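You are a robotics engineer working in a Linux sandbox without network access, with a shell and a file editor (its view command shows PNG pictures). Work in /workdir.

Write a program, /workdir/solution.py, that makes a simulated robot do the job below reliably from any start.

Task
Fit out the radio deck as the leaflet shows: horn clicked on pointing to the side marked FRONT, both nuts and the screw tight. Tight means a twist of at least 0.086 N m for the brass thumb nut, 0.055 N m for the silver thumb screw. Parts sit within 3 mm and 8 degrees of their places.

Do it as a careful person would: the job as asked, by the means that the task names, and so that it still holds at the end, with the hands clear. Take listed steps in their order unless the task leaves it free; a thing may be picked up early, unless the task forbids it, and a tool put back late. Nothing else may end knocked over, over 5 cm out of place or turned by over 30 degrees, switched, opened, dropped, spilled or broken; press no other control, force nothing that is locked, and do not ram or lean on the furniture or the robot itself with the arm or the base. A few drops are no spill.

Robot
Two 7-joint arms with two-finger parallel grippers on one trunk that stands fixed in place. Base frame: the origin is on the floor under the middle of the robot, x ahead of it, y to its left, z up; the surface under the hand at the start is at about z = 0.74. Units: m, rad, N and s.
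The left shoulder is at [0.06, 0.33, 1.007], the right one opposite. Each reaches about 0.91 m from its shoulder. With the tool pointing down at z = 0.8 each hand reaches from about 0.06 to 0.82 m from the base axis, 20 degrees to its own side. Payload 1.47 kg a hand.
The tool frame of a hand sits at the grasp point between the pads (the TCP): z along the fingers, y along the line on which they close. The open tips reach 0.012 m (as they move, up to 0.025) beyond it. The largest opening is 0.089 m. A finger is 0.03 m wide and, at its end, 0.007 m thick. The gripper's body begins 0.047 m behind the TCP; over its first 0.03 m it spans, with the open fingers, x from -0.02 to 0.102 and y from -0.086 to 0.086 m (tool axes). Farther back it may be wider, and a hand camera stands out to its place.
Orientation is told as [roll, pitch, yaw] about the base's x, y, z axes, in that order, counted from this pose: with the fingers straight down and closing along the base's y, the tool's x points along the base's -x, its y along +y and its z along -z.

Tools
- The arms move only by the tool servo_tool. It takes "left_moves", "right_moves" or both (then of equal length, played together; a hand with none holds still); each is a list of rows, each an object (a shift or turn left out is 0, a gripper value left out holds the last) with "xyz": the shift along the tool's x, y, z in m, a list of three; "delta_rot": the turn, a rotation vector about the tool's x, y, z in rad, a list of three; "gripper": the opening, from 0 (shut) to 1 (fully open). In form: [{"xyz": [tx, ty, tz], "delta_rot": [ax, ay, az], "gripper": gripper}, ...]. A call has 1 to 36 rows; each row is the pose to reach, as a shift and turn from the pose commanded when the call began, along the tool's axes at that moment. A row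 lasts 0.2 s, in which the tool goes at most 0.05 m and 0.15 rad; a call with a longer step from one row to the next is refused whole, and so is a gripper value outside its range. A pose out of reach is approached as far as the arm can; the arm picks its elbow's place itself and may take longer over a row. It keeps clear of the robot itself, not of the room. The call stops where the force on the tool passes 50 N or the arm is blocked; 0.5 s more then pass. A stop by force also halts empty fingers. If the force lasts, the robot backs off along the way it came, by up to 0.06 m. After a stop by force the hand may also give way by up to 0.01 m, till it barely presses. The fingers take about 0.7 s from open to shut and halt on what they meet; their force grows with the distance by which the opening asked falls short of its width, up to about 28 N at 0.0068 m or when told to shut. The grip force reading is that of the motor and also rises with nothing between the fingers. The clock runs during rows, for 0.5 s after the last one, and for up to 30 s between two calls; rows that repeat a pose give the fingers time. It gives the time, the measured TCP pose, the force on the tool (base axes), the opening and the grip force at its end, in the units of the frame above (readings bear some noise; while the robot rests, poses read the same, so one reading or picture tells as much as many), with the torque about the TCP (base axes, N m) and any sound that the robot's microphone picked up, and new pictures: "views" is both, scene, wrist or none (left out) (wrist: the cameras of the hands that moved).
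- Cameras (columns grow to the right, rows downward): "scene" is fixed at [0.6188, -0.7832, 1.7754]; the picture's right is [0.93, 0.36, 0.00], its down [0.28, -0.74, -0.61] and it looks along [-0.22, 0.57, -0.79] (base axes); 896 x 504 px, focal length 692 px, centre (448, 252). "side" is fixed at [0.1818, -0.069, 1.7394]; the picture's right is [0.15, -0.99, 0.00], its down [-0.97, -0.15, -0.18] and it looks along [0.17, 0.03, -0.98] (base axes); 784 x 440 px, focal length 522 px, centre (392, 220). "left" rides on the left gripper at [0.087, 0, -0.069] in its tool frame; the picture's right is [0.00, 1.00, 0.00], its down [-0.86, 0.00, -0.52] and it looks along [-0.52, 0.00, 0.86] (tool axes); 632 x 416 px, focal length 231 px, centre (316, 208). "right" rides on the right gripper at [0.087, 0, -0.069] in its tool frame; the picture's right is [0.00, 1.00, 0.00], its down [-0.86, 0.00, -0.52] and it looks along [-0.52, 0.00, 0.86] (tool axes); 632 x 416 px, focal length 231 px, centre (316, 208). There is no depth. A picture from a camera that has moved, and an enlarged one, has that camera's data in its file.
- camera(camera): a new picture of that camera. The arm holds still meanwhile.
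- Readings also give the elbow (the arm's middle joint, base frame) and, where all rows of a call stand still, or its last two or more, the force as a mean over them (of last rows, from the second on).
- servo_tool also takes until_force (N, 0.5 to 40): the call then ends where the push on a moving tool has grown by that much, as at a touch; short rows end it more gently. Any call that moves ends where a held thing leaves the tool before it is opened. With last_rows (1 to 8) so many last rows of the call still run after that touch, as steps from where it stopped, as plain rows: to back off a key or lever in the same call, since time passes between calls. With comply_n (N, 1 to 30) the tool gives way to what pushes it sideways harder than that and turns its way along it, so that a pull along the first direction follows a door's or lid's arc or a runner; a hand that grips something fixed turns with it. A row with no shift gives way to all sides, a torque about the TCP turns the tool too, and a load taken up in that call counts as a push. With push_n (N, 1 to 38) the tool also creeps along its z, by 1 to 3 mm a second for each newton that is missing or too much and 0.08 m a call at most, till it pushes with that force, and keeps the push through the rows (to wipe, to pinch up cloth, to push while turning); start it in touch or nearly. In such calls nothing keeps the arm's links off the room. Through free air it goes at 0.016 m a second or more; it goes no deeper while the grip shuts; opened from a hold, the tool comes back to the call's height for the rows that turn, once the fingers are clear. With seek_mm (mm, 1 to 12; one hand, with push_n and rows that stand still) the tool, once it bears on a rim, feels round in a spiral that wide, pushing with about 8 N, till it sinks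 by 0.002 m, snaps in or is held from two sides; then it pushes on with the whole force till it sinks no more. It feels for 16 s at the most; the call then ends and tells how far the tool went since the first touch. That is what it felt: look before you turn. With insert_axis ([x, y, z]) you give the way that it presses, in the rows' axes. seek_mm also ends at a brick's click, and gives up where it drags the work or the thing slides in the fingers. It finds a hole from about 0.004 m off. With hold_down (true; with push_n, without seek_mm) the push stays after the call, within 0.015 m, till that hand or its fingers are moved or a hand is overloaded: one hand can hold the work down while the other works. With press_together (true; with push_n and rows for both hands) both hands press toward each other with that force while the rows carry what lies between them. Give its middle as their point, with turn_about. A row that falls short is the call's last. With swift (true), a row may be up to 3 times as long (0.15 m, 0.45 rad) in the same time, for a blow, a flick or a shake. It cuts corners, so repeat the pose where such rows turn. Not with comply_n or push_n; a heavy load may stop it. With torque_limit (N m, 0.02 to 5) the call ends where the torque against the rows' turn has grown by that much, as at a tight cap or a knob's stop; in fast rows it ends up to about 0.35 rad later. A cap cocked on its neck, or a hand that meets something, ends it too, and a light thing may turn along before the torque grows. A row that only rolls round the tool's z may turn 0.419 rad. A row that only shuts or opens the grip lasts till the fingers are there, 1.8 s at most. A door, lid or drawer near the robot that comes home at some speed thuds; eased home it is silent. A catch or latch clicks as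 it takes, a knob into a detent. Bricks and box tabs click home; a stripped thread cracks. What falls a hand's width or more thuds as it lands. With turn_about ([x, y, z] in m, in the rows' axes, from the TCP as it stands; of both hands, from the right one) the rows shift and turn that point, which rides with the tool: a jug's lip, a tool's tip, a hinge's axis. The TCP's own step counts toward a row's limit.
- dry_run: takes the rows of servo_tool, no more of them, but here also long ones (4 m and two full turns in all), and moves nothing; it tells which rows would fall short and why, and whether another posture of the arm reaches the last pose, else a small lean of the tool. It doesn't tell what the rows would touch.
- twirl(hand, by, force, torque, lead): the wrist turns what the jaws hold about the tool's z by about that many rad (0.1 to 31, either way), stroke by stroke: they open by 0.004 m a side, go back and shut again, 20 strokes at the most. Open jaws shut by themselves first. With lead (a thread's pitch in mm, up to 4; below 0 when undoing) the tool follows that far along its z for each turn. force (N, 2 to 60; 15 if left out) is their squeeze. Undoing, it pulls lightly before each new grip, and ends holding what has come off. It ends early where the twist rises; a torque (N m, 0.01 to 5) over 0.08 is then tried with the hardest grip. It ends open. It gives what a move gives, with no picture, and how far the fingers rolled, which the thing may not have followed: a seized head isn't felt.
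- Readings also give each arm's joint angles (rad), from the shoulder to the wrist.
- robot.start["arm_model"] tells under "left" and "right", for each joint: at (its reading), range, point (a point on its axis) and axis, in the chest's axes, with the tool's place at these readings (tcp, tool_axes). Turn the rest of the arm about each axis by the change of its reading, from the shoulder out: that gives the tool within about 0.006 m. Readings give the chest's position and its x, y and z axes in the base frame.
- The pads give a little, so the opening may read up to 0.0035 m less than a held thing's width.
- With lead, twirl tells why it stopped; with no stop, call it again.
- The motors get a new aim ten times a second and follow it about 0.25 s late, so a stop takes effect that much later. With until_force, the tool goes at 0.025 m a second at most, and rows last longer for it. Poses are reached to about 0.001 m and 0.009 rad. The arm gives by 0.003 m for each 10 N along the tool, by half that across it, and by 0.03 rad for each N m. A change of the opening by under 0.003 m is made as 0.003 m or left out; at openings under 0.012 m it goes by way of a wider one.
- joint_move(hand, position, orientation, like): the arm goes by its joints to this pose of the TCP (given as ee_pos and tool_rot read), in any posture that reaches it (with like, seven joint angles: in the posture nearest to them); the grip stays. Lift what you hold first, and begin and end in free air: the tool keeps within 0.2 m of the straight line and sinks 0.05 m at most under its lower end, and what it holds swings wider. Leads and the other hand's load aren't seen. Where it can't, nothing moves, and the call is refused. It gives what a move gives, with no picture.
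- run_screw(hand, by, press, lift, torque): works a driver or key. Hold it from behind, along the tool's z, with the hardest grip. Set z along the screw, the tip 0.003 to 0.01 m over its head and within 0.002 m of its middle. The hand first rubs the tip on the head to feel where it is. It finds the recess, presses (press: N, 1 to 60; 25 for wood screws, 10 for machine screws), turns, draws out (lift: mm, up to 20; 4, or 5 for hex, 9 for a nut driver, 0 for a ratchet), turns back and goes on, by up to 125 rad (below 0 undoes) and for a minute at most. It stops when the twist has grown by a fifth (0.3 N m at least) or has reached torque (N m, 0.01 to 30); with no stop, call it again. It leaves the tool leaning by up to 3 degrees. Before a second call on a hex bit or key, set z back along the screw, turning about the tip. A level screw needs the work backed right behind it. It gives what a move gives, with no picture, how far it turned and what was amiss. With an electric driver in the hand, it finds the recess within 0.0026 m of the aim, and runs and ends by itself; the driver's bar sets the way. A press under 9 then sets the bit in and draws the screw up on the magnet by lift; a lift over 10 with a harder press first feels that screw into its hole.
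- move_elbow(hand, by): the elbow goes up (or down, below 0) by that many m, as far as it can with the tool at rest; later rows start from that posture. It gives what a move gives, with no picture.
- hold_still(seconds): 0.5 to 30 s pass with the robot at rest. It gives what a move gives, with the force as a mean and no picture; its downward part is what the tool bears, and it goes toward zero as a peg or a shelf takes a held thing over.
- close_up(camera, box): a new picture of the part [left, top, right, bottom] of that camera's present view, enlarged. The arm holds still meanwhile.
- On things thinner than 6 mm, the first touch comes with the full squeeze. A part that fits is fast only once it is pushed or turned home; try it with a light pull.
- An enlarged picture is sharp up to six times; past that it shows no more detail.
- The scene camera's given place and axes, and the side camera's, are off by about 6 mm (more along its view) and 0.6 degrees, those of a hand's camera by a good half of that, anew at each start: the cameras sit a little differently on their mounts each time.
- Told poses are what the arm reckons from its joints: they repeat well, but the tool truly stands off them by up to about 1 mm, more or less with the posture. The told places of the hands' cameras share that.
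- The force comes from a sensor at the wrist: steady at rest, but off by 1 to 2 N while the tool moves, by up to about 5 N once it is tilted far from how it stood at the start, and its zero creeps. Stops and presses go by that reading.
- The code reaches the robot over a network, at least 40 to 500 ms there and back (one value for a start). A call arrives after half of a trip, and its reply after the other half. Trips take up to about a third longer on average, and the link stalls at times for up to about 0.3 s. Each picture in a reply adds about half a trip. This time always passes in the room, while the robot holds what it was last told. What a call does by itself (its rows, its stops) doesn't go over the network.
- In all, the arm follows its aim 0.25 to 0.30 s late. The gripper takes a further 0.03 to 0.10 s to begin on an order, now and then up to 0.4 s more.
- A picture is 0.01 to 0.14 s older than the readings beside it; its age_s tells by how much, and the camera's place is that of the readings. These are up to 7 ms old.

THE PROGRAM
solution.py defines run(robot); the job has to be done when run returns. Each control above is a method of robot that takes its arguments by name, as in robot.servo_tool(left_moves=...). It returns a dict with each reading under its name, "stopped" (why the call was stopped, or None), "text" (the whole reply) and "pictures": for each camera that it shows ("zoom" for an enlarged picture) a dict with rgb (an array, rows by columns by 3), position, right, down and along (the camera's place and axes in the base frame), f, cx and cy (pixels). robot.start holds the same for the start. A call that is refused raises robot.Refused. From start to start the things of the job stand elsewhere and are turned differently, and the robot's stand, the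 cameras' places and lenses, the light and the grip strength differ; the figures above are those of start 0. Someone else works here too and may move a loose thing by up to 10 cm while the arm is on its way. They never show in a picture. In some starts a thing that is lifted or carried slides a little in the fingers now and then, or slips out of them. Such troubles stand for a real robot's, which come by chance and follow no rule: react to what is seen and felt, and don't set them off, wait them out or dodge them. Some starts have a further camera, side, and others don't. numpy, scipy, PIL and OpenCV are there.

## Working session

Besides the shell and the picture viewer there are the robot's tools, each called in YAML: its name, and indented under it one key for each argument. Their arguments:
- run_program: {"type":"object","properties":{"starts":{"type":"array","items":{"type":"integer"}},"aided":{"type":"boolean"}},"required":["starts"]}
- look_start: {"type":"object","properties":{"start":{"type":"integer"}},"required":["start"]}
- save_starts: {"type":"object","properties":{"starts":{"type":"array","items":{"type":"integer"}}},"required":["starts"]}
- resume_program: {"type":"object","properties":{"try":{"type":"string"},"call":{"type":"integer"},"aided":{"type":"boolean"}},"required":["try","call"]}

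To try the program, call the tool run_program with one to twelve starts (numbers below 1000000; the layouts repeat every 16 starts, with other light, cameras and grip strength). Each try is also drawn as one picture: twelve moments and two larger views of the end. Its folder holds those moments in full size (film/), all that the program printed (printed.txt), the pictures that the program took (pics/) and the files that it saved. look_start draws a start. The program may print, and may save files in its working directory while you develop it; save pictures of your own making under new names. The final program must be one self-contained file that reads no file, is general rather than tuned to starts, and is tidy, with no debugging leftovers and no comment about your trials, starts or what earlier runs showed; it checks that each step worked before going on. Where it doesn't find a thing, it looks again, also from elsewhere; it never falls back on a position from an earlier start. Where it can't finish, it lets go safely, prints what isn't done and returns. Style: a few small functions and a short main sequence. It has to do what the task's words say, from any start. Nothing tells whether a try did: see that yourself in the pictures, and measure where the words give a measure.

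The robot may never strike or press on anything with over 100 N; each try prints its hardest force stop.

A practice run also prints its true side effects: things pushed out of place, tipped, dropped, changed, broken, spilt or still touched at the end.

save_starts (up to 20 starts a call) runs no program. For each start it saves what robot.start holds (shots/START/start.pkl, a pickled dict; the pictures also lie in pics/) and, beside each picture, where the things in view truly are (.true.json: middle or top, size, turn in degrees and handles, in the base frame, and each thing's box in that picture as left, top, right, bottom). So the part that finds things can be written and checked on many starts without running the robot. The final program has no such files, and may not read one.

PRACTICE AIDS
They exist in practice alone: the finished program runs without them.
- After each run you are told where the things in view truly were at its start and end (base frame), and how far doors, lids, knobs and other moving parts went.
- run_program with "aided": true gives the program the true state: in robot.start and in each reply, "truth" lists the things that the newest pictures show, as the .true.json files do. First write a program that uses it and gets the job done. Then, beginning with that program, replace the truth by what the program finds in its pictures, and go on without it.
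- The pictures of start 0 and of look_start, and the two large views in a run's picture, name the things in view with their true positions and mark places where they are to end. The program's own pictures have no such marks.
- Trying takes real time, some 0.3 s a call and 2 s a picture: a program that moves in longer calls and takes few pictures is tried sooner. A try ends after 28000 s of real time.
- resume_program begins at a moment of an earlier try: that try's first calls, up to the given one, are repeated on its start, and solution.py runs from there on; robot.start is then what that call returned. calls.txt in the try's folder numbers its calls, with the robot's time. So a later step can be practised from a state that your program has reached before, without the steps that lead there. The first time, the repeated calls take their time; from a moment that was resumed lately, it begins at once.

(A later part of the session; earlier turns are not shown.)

View /workdir/v/a.png

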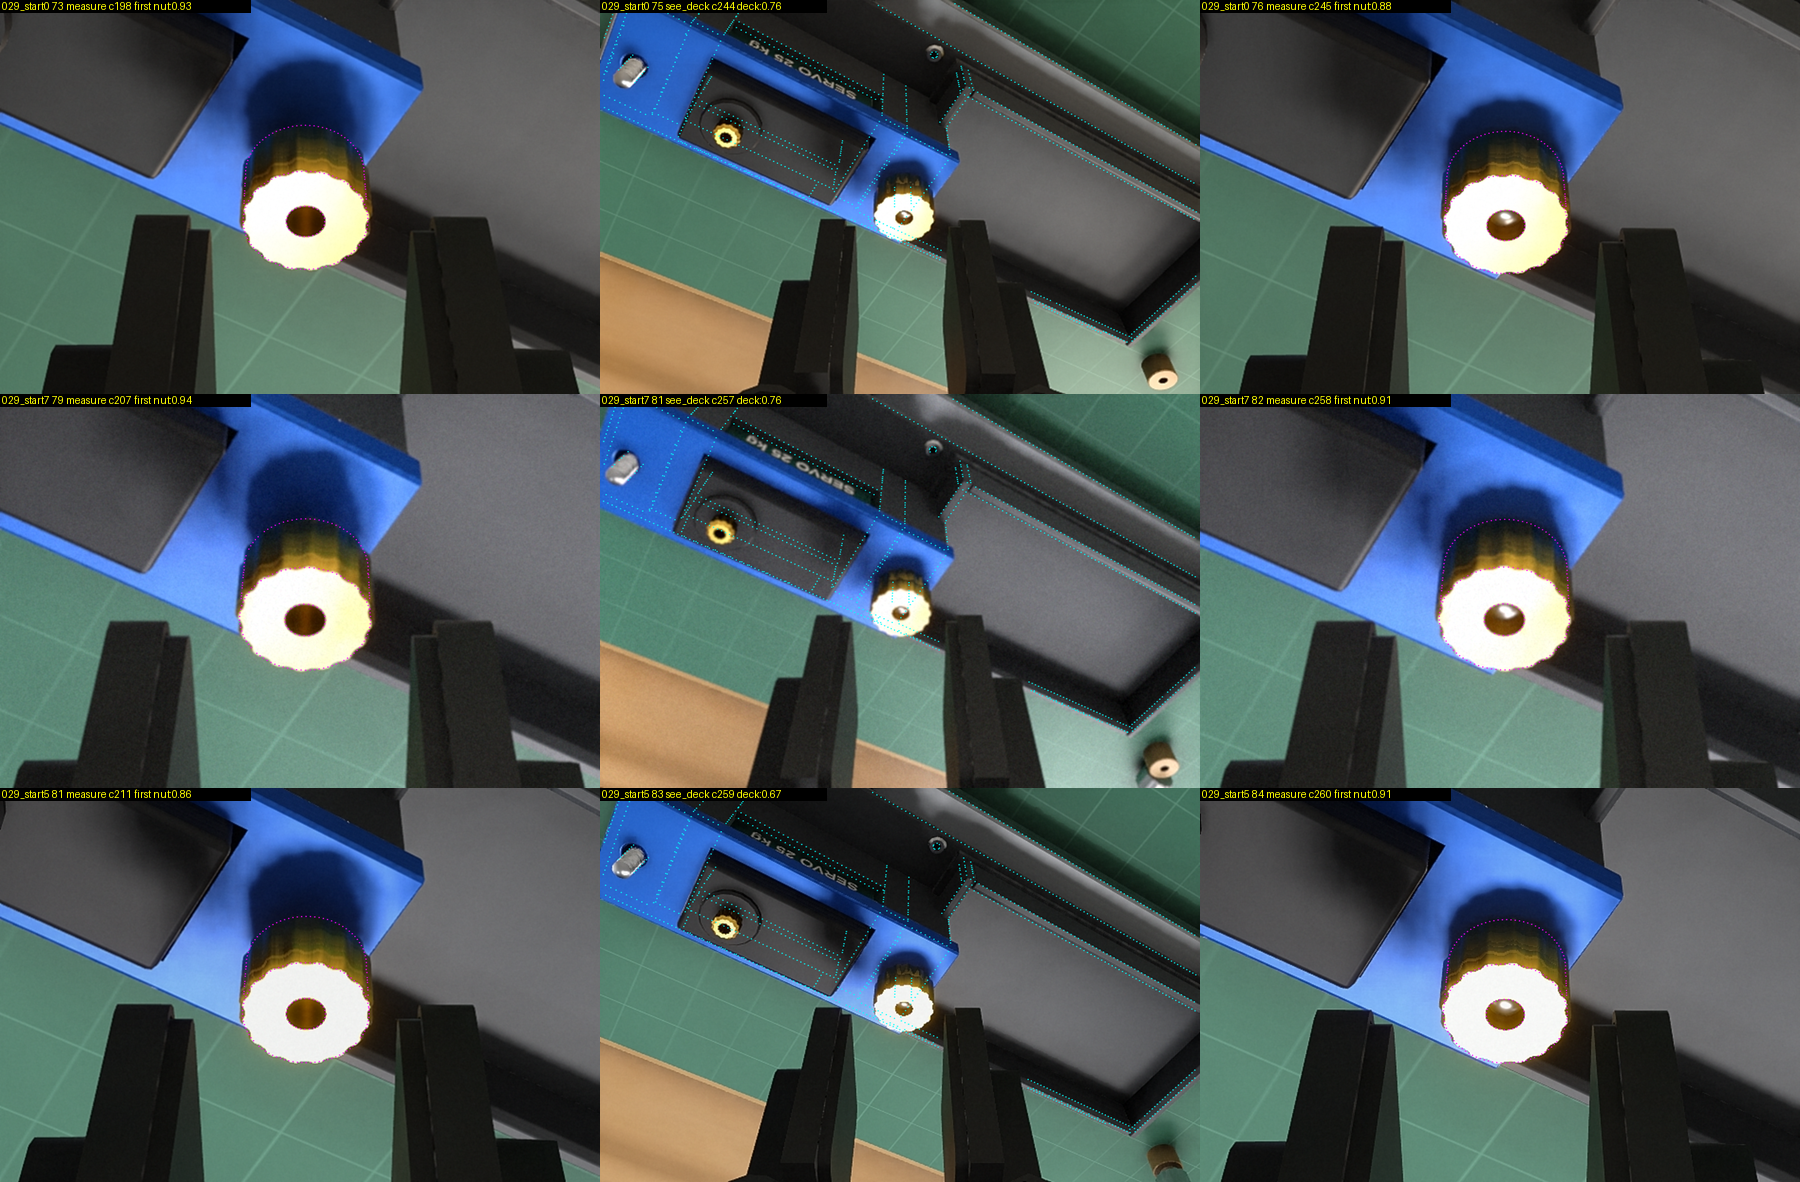

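```bash
cd /workdir; f(){ grep -v "servo_tool stopped=stopped in row.*torque grew\|torque_limit" | cut -c1-200; }; echo == 1; sed -n '/SNAP to_pack/,$p' runs/029_start1/full.txt | f | head -14; for s in 2 9 11; do echo == $s; grep "found.*horn" runs/029_start$s/full.txt; grep -B1 -A6 "SNAP to_horn" runs/029_start$s/full.txt | f; done; echo == 3;  sed -n '/SNAP to_servo/,/SNAP to_clamp/p' runs/029_start3/full.txt | f; echo == 4; sed -n '/SNAP to_screw/,/SNAP to_pack/p' runs/029_start4/full.txt | f
```

```text
== 1
SNAP to_pack call 573
take right lean0 spot[0. 7.] [577] pack est [298.33  29.36  -0.36] r[ -0.   -0.  119.6] | true-est [-0.2 -1.5 -1.7] yaw 119 tilt 0 #145
    until_force [579] t 1027.2 tool [298.1  28.8  34.6] F [-0.2 -0.6  0.1] T [ 0.09 -0.02  0.01] w 0.0573 
pack: it is not in the fingers as it should be
    until_force [594] t 1052.2 part [187.4  27.7  14.4] F [-0.4 -0.5 -1.6] T [ 0.07 -0.06  0.01] w 0.0468 stopped in row 3 (right hand): touch
take right lean0 spot[0. 7.] [605] pack est [186.64  28.35  -0.36] r[-0.  -0.  -0.2] | true-est [ 0.4 -1.4 -1.9] yaw -1 tilt 0 #150
    until_force [607] t 1075.3 tool [186.1  28.9  35.8] F [-0.2 -0.6  0.4] T [ 0.08 -0.03  0.01] w 0.0564 
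pack: it is not in the fingers as it should be
    until_force [620] t 1094.8 part [190.  26.  13.] F [ 0.1 -0.5 -1.8] T [0.07 0.   0.02] w 0.0468 stopped in row 3 (right hand): touch
take right lean0 spot[0. 7.] [630] pack est [183.38  25.74  -0.36] r[-0.  -0.  -0.3] | true-est [-0.3 -1.7 -1.8] yaw -1 tilt 0 #155
    until_force [632] t 1110.2 tool [183.   26.1  35.1] F [ 0.  -0.4  0.2] T [ 0.06 -0.01  0.01] w 0.0564 
pack: it is not in the fingers as it should be
    until_force [645] t 1129.5 part [190.   26.7  12.4] F [ 0.  -0.9 -1.7] T [ 0.13 -0.01  0.01] w 0.0468 stopped in row 3 (right hand): touch
take right lean0 spot[0. 7.] [655] pack est [184.09  27.05  -0.36] r[-0.  -0.  -0.1] | true-est [-0.  -2.  -1.8] yaw -1 tilt 0 #160
== 2
found [85] horn est [-135.12   62.06   -0.26] r[-0.  -0.   0.6] | true-est [ 0.4 -1.1  0.2] yaw 0 tilt 0 #30
measure True [387] servo est [-47.74   0.13  16.29] r[ 0.2 -1.  -0.2] | true-est [-0.3 -0.7 -1.2] yaw -0 tilt 0 #92
SNAP to_horn call 387
horn: no hand has a clear way to take it
horn: no hand has a clear way to take it
horn: no hand has a clear way to take it
horn: no hand has a clear way to take it
horn: no hand has a clear way to take it
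horn: no hand has a clear way to take it
== 9
found [83] horn est [-135.5    62.17    0.04] r[-0.  -0.   0.2] | true-est [ 0.3  0.1 -0.6] yaw -0 tilt 0 #25
measure True [380] servo est [-47.81   0.34  16.1 ] r[-0.1 -0.9  0.2] | true-est [-0.7 -0.  -1.2] yaw 0 tilt 0 #86
SNAP to_horn call 380
horn: no hand has a clear way to take it
horn: no hand has a clear way to take it
horn: no hand has a clear way to take it
horn: no hand has a clear way to take it
horn: no hand has a clear way to take it
horn: no hand has a clear way to take it
== 11
found [122] horn est [-153.62   59.87    0.24] r[ 1.8 -3.7  9. ] | true-est [ 0.4 -0.6  0.1] yaw 9 tilt 5 #41
measure True [508] servo est [-48.44  -0.56  16.16] r[ 0.   0.3 -0.5] | true-est [ 0.4  0.4 -0.6] yaw 1 tilt 0 #128
SNAP to_horn call 508
horn: no hand has a clear way to take it
horn: no hand has a clear way to take it
horn: no hand has a clear way to take it
horn: no hand has a clear way to take it
horn: no hand has a clear way to take it
horn: no hand has a clear way to take it
== 3
SNAP to_servo call 92
take left lean0 spot[0. 7.] [96] servo est [-11.14  95.92  -0.36] r[ 0.  -0.  -9.2] | true-est [-0.3 -0.3 -0.4] yaw -9 tilt 0 #38
    until_force [98] t 208.4 tool [-11.6  95.8  47.3] F [-0.2 -0.3 -0.3] T [ 0.04 -0.03  0.  ] w 0.0296 
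   [103 t215.2] servo_tool stopped=stopped in row 5 (left hand): the held thing left the tool; the commanded pose is now the measured one
servo: it slipped in the fingers
found [118] servo est [-23.82  73.06  -0.36] r[ 0.   0.  -6.2] | true-est [ 3.4 -3.3 -1.6] yaw -6 tilt 0 #41
take right lean0 spot[0. 7.] [122] servo est [-20.98  71.75  -0.36] r[ 0. -0. -6.] | true-est [ 0.6 -2.  -1.6] yaw -6 tilt 0 #42
    until_force [124] t 258.8 tool [-21.   71.3  46.4] F [-0.7  0.2 -0.3] T [-0.03 -0.11  0.01] w 0.0296 
   [126 t262.3] servo_tool stopped=stopped in row 5 (right hand): the held thing left the tool; the commanded pose is now the measured one
servo: it slipped in the fingers
found [142] servo est [-20.96  72.92  -0.36] r[ -0.   -0.  -11.7] | true-est [-1.5 -1.2 -0.3] yaw -12 tilt 0 #45
take left lean0 spot[0. 7.] [146] servo est [-21.61  71.51  -0.36] r[  0.   -0.  -11.7] | true-est [-0.8  0.2 -0.3] yaw -12 tilt 0 #46
    until_force [148] t 308.2 tool [-21.6  71.3  47.4] F [-0.3 -0.3  0. ] T [ 0.04 -0.06  0.  ] w 0.0296 
    until_force [170] t 330.7 part [-48.1   0.4  15.9] F [-0.2 -0.5  0.4] T [ 0.06 -0.06 -0.01] w 0.0199 stopped in row 17 (left hand): touch
measure True [175] servo est [-47.64   0.22  15.58] r[-0.1 -0.2 -0.1] | true-est [-1.2 -0.5 -0.5] yaw -0 tilt 0 #60
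SNAP to_clamp call 175
== 4
SNAP to_screw call 464
take right lean0 spot[0. 5.] [473] screw est [162.08 -41.37   6.24] r[56.  86.8 86.8] | true-est [-1.4  0.5 -0. ] yaw 115 tilt 90 #107
    until_force [475] t 835.3 tool [175.5 -35.2  26.2] F [ 1.   0.2 -0.2] T [-0.02  0.16  0.02] w 0.0224 
    until_force [483] t 848.5 part [ -5.2 -66.3   5.8] F [0.7 0.2 0.3] T [-0.01  0.08  0.03] w 0.0119 stopped in row 9 (right hand): touch
take left lean0 spot[0. 5.] [495] screw est [ -5.83 -65.74   6.24] r[87.7 23.6 23.6] | true-est [ 0.5 -0.5  0.6] yaw 30 tilt 90 #110
    until_force [497] t 879.3 tool [  1.6 -78.9  24.8] F [-0.1 -0.5  0.1] T [ 0.08 -0.05  0.  ] w 0.022 
    until_force [505] t 888.7 part [ -4.5 -66.4   7.4] F [-0.3 -0.3  0.1] T [ 0.08 -0.03  0.  ] w 0.0119 stopped in row 8 (left hand): touch
take left lean45 spot[-9.   3.2] [511] screw est [ -5.42 -65.74   6.24] r[87.7 24.  24. ] | true-est [-0.  -0.5  0.6] yaw 30 tilt 90 #113
    until_force [513] t 901.2 tool [  7.7 -86.8  28.6] F [-1.2 -2.5  0.3] T [ 0.32 -0.07  0.17] w 0.022 stopped in row 7 (left hand): touch
screw: the fingers did not get round it
take left lean45 spot[-9.   3.2] [520] screw est [ -5.2  -65.48   6.24] r[87.8 23.3 23.3] | true-est [-0.1 -0.7  0.6] yaw 30 tilt 90 #114
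    until_force [522] t 919.1 tool [  7.1 -86.6  27.9] F [-0.7 -2.8 -0.1] T [ 0.35 -0.11  0.18] w 0.0227 stopped in row 7 (left hand): touch
screw: the fingers did not get round it
take left lean0 spot[0. 5.] [529] screw est [ -5.28 -65.62   6.24] r[87.7 24.  24. ] | true-est [-0.1 -0.7  0.6] yaw 30 tilt 90 #115
    until_force [531] t 935.3 tool [  2.5 -79.1  24.7] F [-0.1 -0.5  0.2] T [ 0.08 -0.02  0.  ] w 0.0227 
    until_force [539] t 945.7 part [ -8.2 -70.3   7.1] F [ 0.  -0.6  0.7] T [ 0.11 -0.04  0.  ] w 0.0119 stopped in row 9 (left hand): touch
take left lean45 spot[-9.   3.2] [545] screw est [ -8.72 -69.66   6.24] r[81.1 46.4 46.4] | true-est [ 0.9 -1.1  0.6] yaw 60 tilt 90 #118
    until_force [547] t 957.5 tool [ 12.6 -81.8  28.5] F [-0.6 -4.6  2. ] T [ 0.41 -0.05  0.1 ] w 0.022 
    until_force [559] t 975.3 part [-58.2  -3.3  63.6] F [-1.3  1.5 -0.2] T [-0.29 -0.13  0.15] w 0.0119 stopped in row 9 (left hand): touch
    until_force [566] t 979.6 part [-57.9   0.1  58.8] F [-1.6  1.3 -0.5] T [-0.21 -0.12  0.14] w 0.0119 stopped in row 3 (left hand): touch
measure True [571] screw est [-58.51   0.55  60.22] r[ 0.1 -0.1 90.1] | true-est [ 1.2 -1.5 -0.7] yaw 169 tilt 0 #128
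    until_force [576] t 993.7 tool [-57.4   0.9  89.3] F [-0.3 -0.7  0.2] T [ 0.12 -0.05 -0.01] w 0.0192 
    twirl [600] t 1089.4 tool [-57.7   0.7  89.9] F [-0.1 -0.7  0.1] T [ 0.12 -0.02 -0.01] w 0.0189 fingers rolled: 0.017 | strokes: 2 | stopped: the twist at the wrist rose to the torque asked for
measure True [604] screw est [-57.9    0.9   57.44] r[ 0.2 -0.1 90.1] | true-est [ 0.6 -1.1  0.4] yaw 169 tilt 0 #131
SNAP to_pack call 604
```

```bash
cd /workdir; f(){ grep -v "servo_tool stopped=stopped in row.*torque grew" | cut -c1-200; }; echo == 10; sed -n '/SNAP to_second/,/was stopped/p' runs/029_start10/full.txt | f | head -24; echo == 11;  sed -n '1,/SNAP to_clamp/p' runs/029_start11/full.txt | f; echo == 8; sed -n '/SNAP to_first/,/nowhere/p' runs/029_start8/full.txt | f
```

```text
== 10
SNAP to_second call 255
take left lean0 spot[0. 5.] [259] second nut est [-172.74  -47.18   -0.06] r[ -0.  -0. 150.] | true-est [ 0.5  0.5 -1.3] yaw -156 tilt 0 #77
    until_force [261] t 494.9 tool [-172.7  -47.2   25.7] F [0.9 0.  0.4] T [-0.01  0.14 -0.01] w 0.0237 
    until_force [279] t 509.1 part [-83.5  -0.1  53.6] F [0.2 0.3 1.2] T [-0.04  0.1  -0.01] w 0.0147 stopped in row 3 (left hand): touch
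measure True [284] second nut est [-83.37   0.03  54.11] r[ -0.4  -0.1 105. ] | true-est [ 0.1  0.  -1.4] yaw 159 tilt 0 #89
    until_force [289] t 518.8 tool [-83.7  -0.5  78.5] F [0.5 0.  0.5] T [-0.01  0.09 -0.01] w 0.0189 
    torque_limit [291] t 522.2 tool [-83.   -0.6  78.6] F [0.4 0.6 0.4] T [-0.02  0.08  0.03] w 0.0145 stopped in row 5 (left hand): the torque grew by the amount asked
    torque_limit [301] t 540.9 tool [-82.9  -1.3  78.5] F [-0.1  0.3  0.8] T [0.03 0.01 0.01] w 0.0147 stopped in row 5 (left hand): the torque grew by the amount asked
    torque_limit [307] t 552.2 tool [-83.   -1.8  78.7] F [-0.2  0.2  0.9] T [0.03 0.09 0.08] w 0.0145 
    torque_limit [311] t 560.4 tool [-82.9  -1.9  78.6] F [-0.2  0.9  0.5] T [ 0.    0.04 -0.03] w 0.0147 stopped in row 5 (left hand): the torque grew by the amount asked
    torque_limit [315] t 568.0 tool [-83.   -2.2  78.9] F [ 0.3 -0.2  1. ] T [ 0.01  0.01 -0.03] w 0.0147 stopped in row 5 (left hand): the torque grew by the amount asked
    torque_limit [329] t 594.2 tool [-82.9  -2.9  79. ] F [-0.3  0.2  0.2] T [ 0.    0.01 -0.02] w 0.0147 stopped in row 5 (left hand): the torque grew by the amount asked
    torque_limit [339] t 612.9 tool [-82.8  -3.7  79.2] F [0.3 0.  0.9] T [0.01 0.12 0.01] w 0.0145 stopped in row 5 (left hand): the torque grew by the amount asked
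    torque_limit [351] t 635.3 tool [-82.9  -4.4  78.6] F [0.  0.2 0.4] T [-0.04  0.13  0.  ] w 0.0147 stopped in row 5 (left hand): the torque grew by the amount asked
    torque_limit [361] t 653.7 tool [-83.   -5.1  78.5] F [-2.6  0.8  1.4] T [0.04 0.04 0.08] w 0.0147 
    torque_limit [369] t 668.9 tool [-83.1  -5.2  78.3] F [-0.6  0.7  0.4] T [-0.06  0.02 -0.03] w 0.0147 stopped in row 4 (left hand): the torque grew by the amount asked
    torque_limit [381] t 691.2 tool [-83.2  -5.6  78.5] F [-0.2  0.1  0.6] T [-0.04  0.06 -0.01] w 0.0147 stopped in row 5 (left hand): the torque grew by the amount asked
    torque_limit [385] t 698.7 tool [-83.1  -6.2  78.5] F [0.1 0.1 0.4] T [-0.01  0.07  0.04] w 0.0147 stopped in row 5 (left hand): the torque grew by the amount asked
    torque_limit [397] t 721.1 tool [-82.6  -6.8  78.4] F [ 0.2 -0.2  0.5] T [-0.03  0.15 -0.07] w 0.0147 stopped in row 5 (left hand): the torque grew by the amount asked
    torque_limit [399] t 724.6 tool [-83.   -6.8  78.4] F [-0.3  0.3  0.8] T [-0.01 -0.01 -0.07] w 0.0147 stopped in row 4 (left hand): the torque grew by the amount asked
    torque_limit [401] t 727.4 tool [-82.9  -6.6  78.4] F [ 0.6 -0.2  0.6] T [-0.02  0.01 -0.08] w 0.0145 stopped in row 4 (left hand): the torque grew by the amount asked
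    torque_limit [403] t 730.1 tool [-83.   -6.6  78.4] F [0.3 0.5 0.6] T [-0.04  0.05 -0.1 ] w 0.0145 stopped in row 4 (left hand): the torque grew by the amount asked
    twirl [405] t 742.8 tool [-82.8  -6.5  78.5] F [-0.2  0.4  0.6] T [-0.06 -0.01 -0.02] w 0.0228 fingers rolled: 0.017 | strokes: 2 | stopped: the twist at the wrist rose to the torque asked for
measure False [409] second nut est [-83.    0.   49.2] r[  0.   0. 105.] | true-est [-1.2 -6.9 -0.4] yaw 116 tilt 0 #92
== 11
found [122] servo est None #41
found [122] clamp est [-216.51   46.03    7.79] r[-0.  0. -0.] | true-est [ 0.8 -0.7 -0.4] yaw 0 tilt 0 #41
found [122] first nut est [-279.9   -46.39   -0.06] r[-0.  0.  0.] | true-est [ 1.3 -0.3 -0.5] yaw 104 tilt 0 #41
found [122] second nut est [-218.59  -26.2    -0.06] r[-0.  0. -0.] | true-est [ 1.  -0.4 -0.5] yaw 72 tilt 0 #41
found [122] horn est [-153.62   59.87    0.24] r[ 1.8 -3.7  9. ] | true-est [ 0.4 -0.6  0.1] yaw 9 tilt 5 #41
found [122] screw est [159.25 -45.98   6.24] r[ 35.9 105.6 105.6] | true-est [ 0.3 -0.9 -0.1] yaw -36 tilt 90 #41
found [122] pack est [290.61 -32.9   -0.36] r[-0.   0.  83.5] | true-est [-0.2 -1.2  0.1] yaw 84 tilt 0 #41
SNAP to_servo call 122
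found [159] servo est None #52
servo: it is nowhere to be seen
found [199] servo est None #65
servo: it is nowhere to be seen
found [212] servo est [ 157.58 -116.85   -3.03] r[ 16.9   9.7 -64.7] | true-est [0.3 0.7 0.2] yaw -65 tilt 19 #70
take left lean8 spot[0. 7.] [221] servo est [ 156.35 -117.73   -3.05] r[ 17.   11.1 -65.2] | true-est [-0.9  0.8 -0.7] yaw -65 tilt 19 #71
    until_force [223] t 567.1 tool [ 154.7 -129.3   42.3] F [ 0.   0.  -0.1] T [-0.01 -0.02  0.  ] w 0.0295 
    until_force [238] t 586.9 part [-48.    0.1  16.5] F [0. 0. 0.] T [ 0.01 -0.04  0.  ] w 0.0202 stopped in row 17 (left hand): touch
measure True [243] servo est [-47.39  -0.05  16.07] r[-0.  -0.1  0.1] | true-est [-1.   0.4 -0.9] yaw -0 tilt 0 #81
SNAP to_clamp call 243
== 8
SNAP to_first call 161
take right lean0 spot[0. 5.] [165] first nut est [-215.55  -44.87   -0.06] r[ 0. -0. 60.] | true-est [ 0.1 -0.7 -1.1] yaw -0 tilt 0 #57
    until_force [167] t 282.8 tool [-215.2  -44.5   25.7] F [0.1 0.4 0. ] T [-0.07  0.01 -0.01] w 0.024 
    until_force [189] t 299.2 part [-13.3   0.3  54. ] F [ 0.2 -0.1  0.8] T [ 0.    0.   -0.01] w 0.0149 stopped in row 4 (right hand): touch
measure True [194] first nut est [-13.07   0.22  53.87] r[-0.1  0.3 45.1] | true-est [ 0.3 -0.8 -0.8] yaw -15 tilt 0 #71
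    until_force [199] t 308.5 tool [-13.2  -0.4  78.9] F [-0.1  0.4  0. ] T [-0.05 -0.02 -0.02] w 0.0189 
    torque_limit [229] t 424.5 tool [-13.    0.5  78.8] F [-0.6 -1.   0.3] T [-0.05 -0.01 -0.05] w 0.0149 stopped in row 13 (right hand): the torque grew by the amount asked
    torque_limit [231] t 429.0 tool [-13.2  -0.3  78.8] F [-0.8  0.5  0.4] T [-0.04  0.13 -0.01] w 0.0143 stopped in row 3 (right hand): the torque grew by the amount asked
    torque_limit [233] t 431.9 tool [-13.1  -0.2  78.8] F [-0.1  0.2  0.2] T [-0.07 -0.01 -0.06] w 0.0143 stopped in row 3 (right hand): the torque grew by the amount asked
    torque_limit [235] t 434.5 tool [-13.1  -0.2  78.8] F [ 0.2  0.8 -0.2] T [-0.07  0.01 -0.06] w 0.0143 stopped in row 3 (right hand): the torque grew by the amount asked
    torque_limit [237] t 437.1 tool [-13.1  -0.2  78.8] F [-0.3 -0.5  0.9] T [ 0.01  0.03 -0.04] w 0.0143 stopped in row 4 (right hand): the torque grew by the amount asked
    torque_limit [239] t 440.0 tool [-13.1  -0.3  78.9] F [ 0.   0.3 -0.2] T [-0.07  0.05 -0.06] w 0.0143 stopped in row 4 (right hand): the torque grew by the amount asked
    torque_limit [241] t 442.6 tool [-13.1  -0.2  79. ] F [-0.5 -0.4  0.5] T [ 0.01  0.02 -0.06] w 0.0143 stopped in row 4 (right hand): the torque grew by the amount asked
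    torque_limit [243] t 445.3 tool [-13.1  -0.2  79. ] F [-0.4  0.8  0.2] T [-0.1   0.01 -0.07] w 0.0143 stopped in row 4 (right hand): the torque grew by the amount asked
    torque_limit [245] t 447.9 tool [-13.   -0.2  79.1] F [ 0.1  0.5 -0.1] T [-0.11  0.08 -0.06] w 0.0143 stopped in row 4 (right hand): the torque grew by the amount asked
measure False [249] first nut est [-13.    0.   49.2] r[ 0.   0.  45.1] | true-est [ 0.5 -0.5 -0.2] yaw -85 tilt 0 #74
measure False [251] first nut est [-13.    0.   52.9] r[ 0.   0.  45.1] | true-est [ 0.5 -0.5 -3.9] yaw -85 tilt 0 #76
first nut: it does not sit in its seat
take right lean0 spot[0. 5.] [257] first nut est [-13.07  -0.01  49.54] r[-0.   0.  90.1] | true-est [ 0.6 -0.5 -0.5] yaw -85 tilt 0 #77
    until_force [259] t 463.6 tool [-13.3  -0.1  75.4] F [0.  0.2 0.2] T [-0.03  0.   -0.01] w 0.0227 
    until_force [281] t 479.6 part [-12.1  -0.5  55.5] F [  0.1   0.5 -12. ] T [ 0.02  0.03 -0.04] w 0.0149 stopped in row 3 (right hand): touch
    push_n,comply_n [282] t 482.2 part [-12.2   0.   55.5] F [ 0.9  1.3 -9.6] T [ 0.06 -0.05  0.  ] w 0.0149 
   [284 t491.9] servo_tool stopped=stopped in row 10 (right hand): the held thing left the tool; the commanded pose is now the measured one
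first nut: it slipped in the fingers
found [338] first nut est None #98
first nut: it is nowhere to be seen
```

```bash
cd /workdir && wc -l src/*.py x/*.py && cat src/a_geom.py src/b_shape.py src/c_models.py
```

```text
    81 src/a_geom.py
   104 src/b_shape.py
   134 src/c_models.py
   144 src/d_fit.py
   167 src/e_hand.py
   207 src/f_plan.py
    65 src/g_move.py
    74 src/h_see.py
   169 src/i_find.py
   179 src/j_carry.py
   159 src/k_fit.py
    29 x/c1.py
    27 x/c2.py
    48 x/c3.py
    35 x/c4.py
    36 x/c5.py
    34 x/c6.py
    19 x/c7.py
    14 x/c8.py
    20 x/c9.py
    67 x/dev.py
    94 x/devlog.py
    35 x/e1.py
    15 x/e10.py
    29 x/e2.py
    18 x/e3.py
    15 x/e4.py
    16 x/e5.py
    15 x/e6.py
    15 x/e7.py
    11 x/e8.py
    12 x/e9.py
    16 x/full.py
    61 x/lib0.py
    30 x/m.py
    20 x/off.py
     9 x/q.py
    25 x/t1.py
    16 x/t2.py
    35 x/t3.py
    21 x/t4.py
    11 x/t5.py
    21 x/t6.py
    31 x/t7.py
    17 x/tab.py
  2400 total
"""Fits out the radio deck: servo, clamp, two nuts, horn, screw and pack, in the leaflet's order."""
from contextlib import suppress

import cv2
import numpy as np
from scipy import ndimage
from scipy.spatial.transform import Rotation

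MM = 0.001
X, Y, UP = np.eye(3)


# ---------------------------------------------------------------- poses (4 x 4 matrices)

def pose(at=(0, 0, 0), turn=(0, 0, 0)):
    T = np.eye(4)
    T[:3, :3] = Rotation.from_rotvec(turn).as_matrix()
    T[:3, 3] = at
    return T


def flat(x, y, z, yaw):
    return pose((x, y, z), (0, 0, yaw))


def inv(T):
    return np.linalg.inv(T)


def apply(T, points):
    return np.asarray(points, float) @ T[:3, :3].T + T[:3, 3]


def dot(a, b):
    return (a * b).sum(-1)


def turn_of(T):
    return Rotation.from_matrix(T[:3, :3]).as_rotvec()


def yaw_of(T):
    return np.arctan2(T[1, 0] - T[0, 1], T[0, 0] + T[1, 1])


def angle(a, b):
    return np.arccos(np.clip(dot(a, b), -1, 1))


def swing(a, b):
    """The rotation vector that takes direction a to direction b by the nearest way."""
    axis = np.cross(a, b)
    return angle(a, b) * unit(axis if norm(axis) > 1e-9 else np.cross(a, np.roll(a, 1)))


def wrap(a):
    return (a + np.pi) % (2 * np.pi) - np.pi


def norm(v):
    return np.linalg.norm(v, axis=-1)


def unit(v):
    return v / (norm(v)[..., None] + 1e-12)


def raised(T, by):
    return pose(by * UP) @ T


def turned(T, turn, about):
    """T turned by a rotation vector of the base frame about a point."""
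    return pose(about, turn) @ pose(-np.asarray(about)) @ T


def between(a, b, step):
    """Poses from a (left out) to b by the nearest way, at most step apart."""
    by = inv(a) @ b
    n = int(max(norm(by[:3, 3]) / step, norm(turn_of(by)) / 0.13)) + 1
    return [a @ pose(t * by[:3, 3], t * turn_of(by)) for t in np.arange(1, n + 1) / n]


# ---------------------------------------------------------------- shapes (drawn in mm)

class Shape:
    """Edges and coloured marks to look for in pictures, and the convex solids that can hide them."""

    def __init__(self, spacing):
        self.spacing = spacing
        self.points, self.tangents = np.zeros((0, 3)), np.zeros((0, 3))
        self.solids, self.rounds, self.marks = [], [], {}

    def add(self, points, tangents):
        self.points = np.vstack([self.points, points * MM])
        self.tangents = np.vstack([self.tangents, tangents])

    def mark(self, colour, *groups):
        self.marks[colour] = np.vstack(groups) * MM

    def count(self, length, least):
        return max(least, int(length / self.spacing))

    def line(self, a, b):
        a, b = np.array(a, float), np.array(b, float)
        n = self.count(norm(b - a), 1)
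        self.add(a + np.outer((np.arange(n) + 1) / (n + 1), b - a), np.tile(unit(b - a), (n, 1)))

    def path(self, corners, z):
        for a, b in zip(corners[:-1], corners[1:]):
            self.line((*a, z), (*b, z))

    def outline(self, corners, z):
        self.path([*corners, corners[0]], z)

    def ring(self, x, y, r, z):
        count = self.count(2 * np.pi * r, 16)
        self.add(circle(x, y, r, z, count), np.cross(UP, circle(0, 0, 1, 0, count)))

    def solid(self, corners, z0, z1):
        sides = unit(np.roll(corners, -1, 0) - corners)
        out = np.c_[sides[:, 1], -sides[:, 0]]
        planes = np.c_[out, 0 * out[:, 0], (out * corners).sum(1) * MM]
        self.solids.append(np.vstack([planes, [0, 0, 1, z1 * MM], [0, 0, -1, -z0 * MM]]))

    def prism(self, corners, z0, z1, foot=True):
        corners = np.array(corners, float)
        self.solid(corners, z0, z1)
        self.outline(corners, z1)
        if foot:
            self.outline(corners, z0)
        for c in corners:
            self.line((*c, z0), (*c, z1))

    def box(self, x0, x1, y0, y1, z0, z1, foot=True):
        self.prism(rectangle(x0, x1, y0, y1), z0, z1, foot)

    def cylinder(self, x, y, r, z0, z1, foot=True, top=True):
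        self.solid(circle(x, y, r, 0, 20)[:, :2], z0, z1)
        self.rounds.append((x * MM, y * MM, r * MM, np.linspace(z0, z1, self.count(z1 - z0, 2) + 2)[1:-1] * MM))
        for z in [z0] * foot + [z1] * top:
            self.ring(x, y, r, z)

    def edges(self, eye):
        """All edge points and their directions, with the contours of round parts as seen from eye."""
        points, tangents = [self.points], [self.tangents]
        for x, y, r, zs in self.rounds:
            away = np.arctan2(eye[1] - y, eye[0] - x)
            half = np.arccos(min(1.0, r / np.hypot(eye[1] - y, eye[0] - x)))
            for a in (away - half, away + half):
                points.append(np.c_[x + r * np.cos(a) + 0 * zs, y + r * np.sin(a) + 0 * zs, zs])
                tangents.append(np.tile(UP, (len(zs), 1)))
        return np.vstack(points), np.vstack(tangents)

    def depth(self, eye, points, grow=-0.06 * MM):
        """How far along the way from each point to eye (0 to 1) the last solid is left; 0 if none is met."""
        depth = np.zeros(len(points))
        for planes in self.solids:
            gap = planes[:, 3] + grow - points @ planes[:, :3].T
            rate = (eye - points) @ planes[:, :3].T
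            t = gap / np.where(abs(rate) < 1e-12, 1e-12, rate)
            enter = np.where(rate <= -1e-12, t, 0).max(1).clip(0)
            leave = np.where(rate > -1e-12, t, 1).min(1)
            depth = np.maximum(depth, leave * (enter < leave))
        return depth


def circle(x, y, r, z, count=12):
    a = np.linspace(0, 2 * np.pi, count, endpoint=False)
    return np.c_[x + r * np.cos(a), y + r * np.sin(a), z + 0 * a]


def grid(xs, ys, zs):
    return np.stack(np.meshgrid(xs, ys, zs), -1).reshape(-1, 3)


def rectangle(x0, x1, y0, y1):
    return np.array([(x0, y0), (x1, y0), (x1, y1), (x0, y1)], float)


def rounded(half, y0, y1, r=3.0):
    a = np.radians([0, 30, 60, 90])
    arc = r * np.c_[np.cos(a), np.sin(a)]
    return np.vstack([(half - r, y0 + r) + arc[:, ::-1] * (1, -1), (half - r, y1 - r) + arc,
                      (r - half, y1 - r) + arc[:, ::-1] * (-1, 1), (r - half, y0 + r) - arc])


def deck_shape():
    """x runs from the servo's well to the tray; FRONT is on the side of -y."""
    s = Shape(1.3)
    s.box(-100, 100, -40, 40, 2, 11.1, foot=False)
    s.box(-96.1, 94.1, -29.9, 29.9, 11.1, 14.2, foot=False)
    s.outline(rectangle(-70.7, -25.7, -39.7, -30.7), 11.2)
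    s.box(-9.2, -6.8, -26.7, 26.7, 14.3, 28.5, foot=False)
    s.box(91.7, 94.1, -26.7, 26.7, 14.3, 28.5, foot=False)
    s.solid(rectangle(-6.8, 91.7, -24.3, 24.3), 14.3, 17.8)
    for d in (-1, 1):
        s.box(*sorted((-48 + d * 21.1, -48 + d * 28.4)), -13.55, 13.55, 14.3, 42, foot=False)
        s.box(*sorted((-48 + d * 28.4, -48 + d * 41.15)), -13.55, 13.55, 14.3, 44.2, foot=False)
        s.box(-69.1, -26.9, *sorted((d * 11.85, d * 13.55)), 14.3, 30, foot=False)
        s.box(-9.2, 94.1, *sorted((d * 24.3, d * 26.7)), 14.3, 28.5, foot=False)
        s.cylinder(-48 + d * 35, 0, 2.08, 44.2, 55, foot=False, top=False)
        s.ring(-91.3, d * 26.1, 0.95, 16.5)
        s.ring(-17.9, d * 26.1, 0.95, 16.5)
    return s


def servo_shape():
    s = Shape(0.9)
    s.box(-20.1, 20.1, -9.85, 9.85, 0.3, 37.5)
    s.cylinder(-10, 0, 6.9, 37.5, 39.4, foot=False)
    s.cylinder(-10, 0, 2.8, 39.4, 44.2, foot=False)
    s.ring(-10, 0, 1.3, 44.2)
    s.solid(circle(0, 0, 3.2, 0)[:, :2], 37.5, 44.2)  # the fingers must keep out of here
    s.outline(rectangle(-20.1, 20.1, -9.85, 9.85), 6.7)
    s.outline(rectangle(-20.1, 20.1, -9.85, 9.85), 24.8)
    for d in (-1, 1):
        s.box(*sorted((d * 20.1, d * 27.35)), -9.3, 9.3, 26.3, 28.5)
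        s.ring(d * 24.07, -5, 2.25, 28.7)
        s.ring(d * 24.07, 5, 2.25, 28.7)
    s.mark("grey", grid([0, 8, 16], [-6, 0, 6], [0.3, 37.5]), grid([-14, 0, 14], [-9.85, 9.85], [31, 35]))
    s.mark("yellow", circle(-10, 0, 2.1, 44.2), circle(-10, 0, 2.8, 42))
    return s


def clamp_shape():
    s = Shape(1.0)
    for d in (-1, 1):
        s.solid(rectangle(*sorted((d * 20.9, d * 42.1)), -15, 15), 0.15, 4.85)
        s.solid(rectangle(-42.1, 42.1, *sorted((d * 10.57, d * 15))), 0.15, 4.85)
        for z in (0.15, 4.85):
            s.ring(d * 35.1, 0, 2.58, z)
    for z in (0.15, 4.85):
        s.outline(rectangle(-42.1, 42.1, -15, 15), z)
        s.outline(rectangle(-20.9, 20.9, -10.57, 10.57), z)
    s.mark("blue", grid([-38, -27, 27, 38], [-10, 10], [0.15, 4.85]), grid([-10, 10], [-12.8, 12.8], [0.15, 4.85]))
    return s


def nut_shape():
    s = Shape(0.5)
    s.cylinder(0, 0, 7.02, 0, 9)
    s.ring(0, 0, 2.17, 0)
    s.ring(0, 0, 2.17, 9)
    s.mark("yellow", circle(0, 0, 4.6, 0), circle(0, 0, 4.6, 9), circle(0, 0, 7.02, 4.5))
    return s


def horn_shape():
    s = Shape(0.6)
    s.cylinder(0, 0, 7.05, 0.2, 7.5)
    s.prism([(-3.5, -28.8), (3.5, -28.8), (5.28, -3), (-5.28, -3)], 2.4, 7.3)
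    s.ring(0, 0, 1.62, 7.5)
    s.ring(0, -19.04, 1.45, 7.3)
    s.ring(0, -24.57, 1.45, 7.3)
    s.mark("red", circle(0, 0, 5.3, 7.5), circle(0, 0, 7.05, 4), grid([-2.7, 2.7], [-10, -15, -22], [2.4, 7.3]))
    return s


def screw_shape():
    s = Shape(0.45)
    s.cylinder(0, 0, 6.3, 10.7, 18.6)
    s.cylinder(0, 0, 5.77, 18.6, 19.1, foot=False)
    s.cylinder(0, 0, 3.5, 7.5, 10.7, top=False)
    s.cylinder(0, 0, 1.2, 0.2, 7.5, top=False)
    s.mark("grey", circle(0, 0, 4.5, 19.1), circle(0, 0, 4.9, 10.7), circle(0, 0, 6.3, 15), circle(0, 0, 1.2, 3, 6))
    return s


def pack_shape():
    s = Shape(1.3)
    s.box(-47.8, 47.8, -23.35, 23.35, 0.3, 24.5)
    s.line((-47.8, 9, 24.5), (47.8, 9, 24.5))
    s.ring(42.1, 1.8, 2.7, 24.5)
    s.ring(42.1, -13.3, 2.7, 24.5)
    along = [-40, -30, -10, 10, 30, 40]
    s.mark("yellow", grid(along, [11.5, 21], [24.5]), grid(along, [-15, 0, 15], [0.3]), grid(along, [-23.35, 23.35], [12]))
    s.mark("grey", grid(along[:-1], [-20, -12, 5], [24.5]))
    return s


def finger_shape():
    """x across the finger, y up from its tip, z outward from the face of its pad."""
    s = Shape(0.7)
    pad, plate = rounded(14.6, 1.25, 36), rounded(15.6, 0, 38)
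    s.solid(pad, 0.2, 2.3)
    s.solid(plate, 2.3, 7.3)
    s.solid(rounded(8.2, 6, 50), 7.3, 14)
    for corners, z in ((pad, 0.2), (plate, 7.3)):
        s.path([(-corners[3, 0], 27), *corners[12:], *corners[:4], (corners[3, 0], 27)], z)
    s.line((14.7, 0.9, 2.3), (14.7, 0.9, 7.3))
    return s


def tip_reach(width):
    """How far the finger tips lie beyond the TCP at an opening; they swing on links of 55 mm."""
    return np.sqrt(0.055 ** 2 - (width / 2 - 0.0089) ** 2) - 0.0304


def finger_poses(width):
    return [flat(0, 0, 0, side) @ pose((0, width / 2, tip_reach(width)), (-np.pi / 2, 0, 0)) for side in (0, np.pi)]


def board_shape():
    """The board under the deck, with the rests of the clamp and the horn, and the screw's holder."""
    s = Shape(5.0)
    s.box(-301, 301, -111, 111, -10, 0)
    s.box(-246.5, -240.5, 22.5, 68.5, 0, 8)
    s.box(-192, -186, 22.5, 68.5, 0, 8)
    s.box(-141, -129, 36.5, 42.5, 0, 2.5)
    s.cylinder(-135, 62, 2.5, 0, 3)
    s.box(138, 142, -52, -48, 0, 1.5)
    for side in (-1, 1):
        s.box(*sorted((140 + 2.4 * side, 140 + 6 * side)), -55, -45, 0, 9)
        s.box(135, 145, *sorted((2.4 * side - 50, 6 * side - 50)), 0, 9)
    return s


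DECK, BOARD, FINGER = deck_shape(), board_shape(), finger_shape()
```

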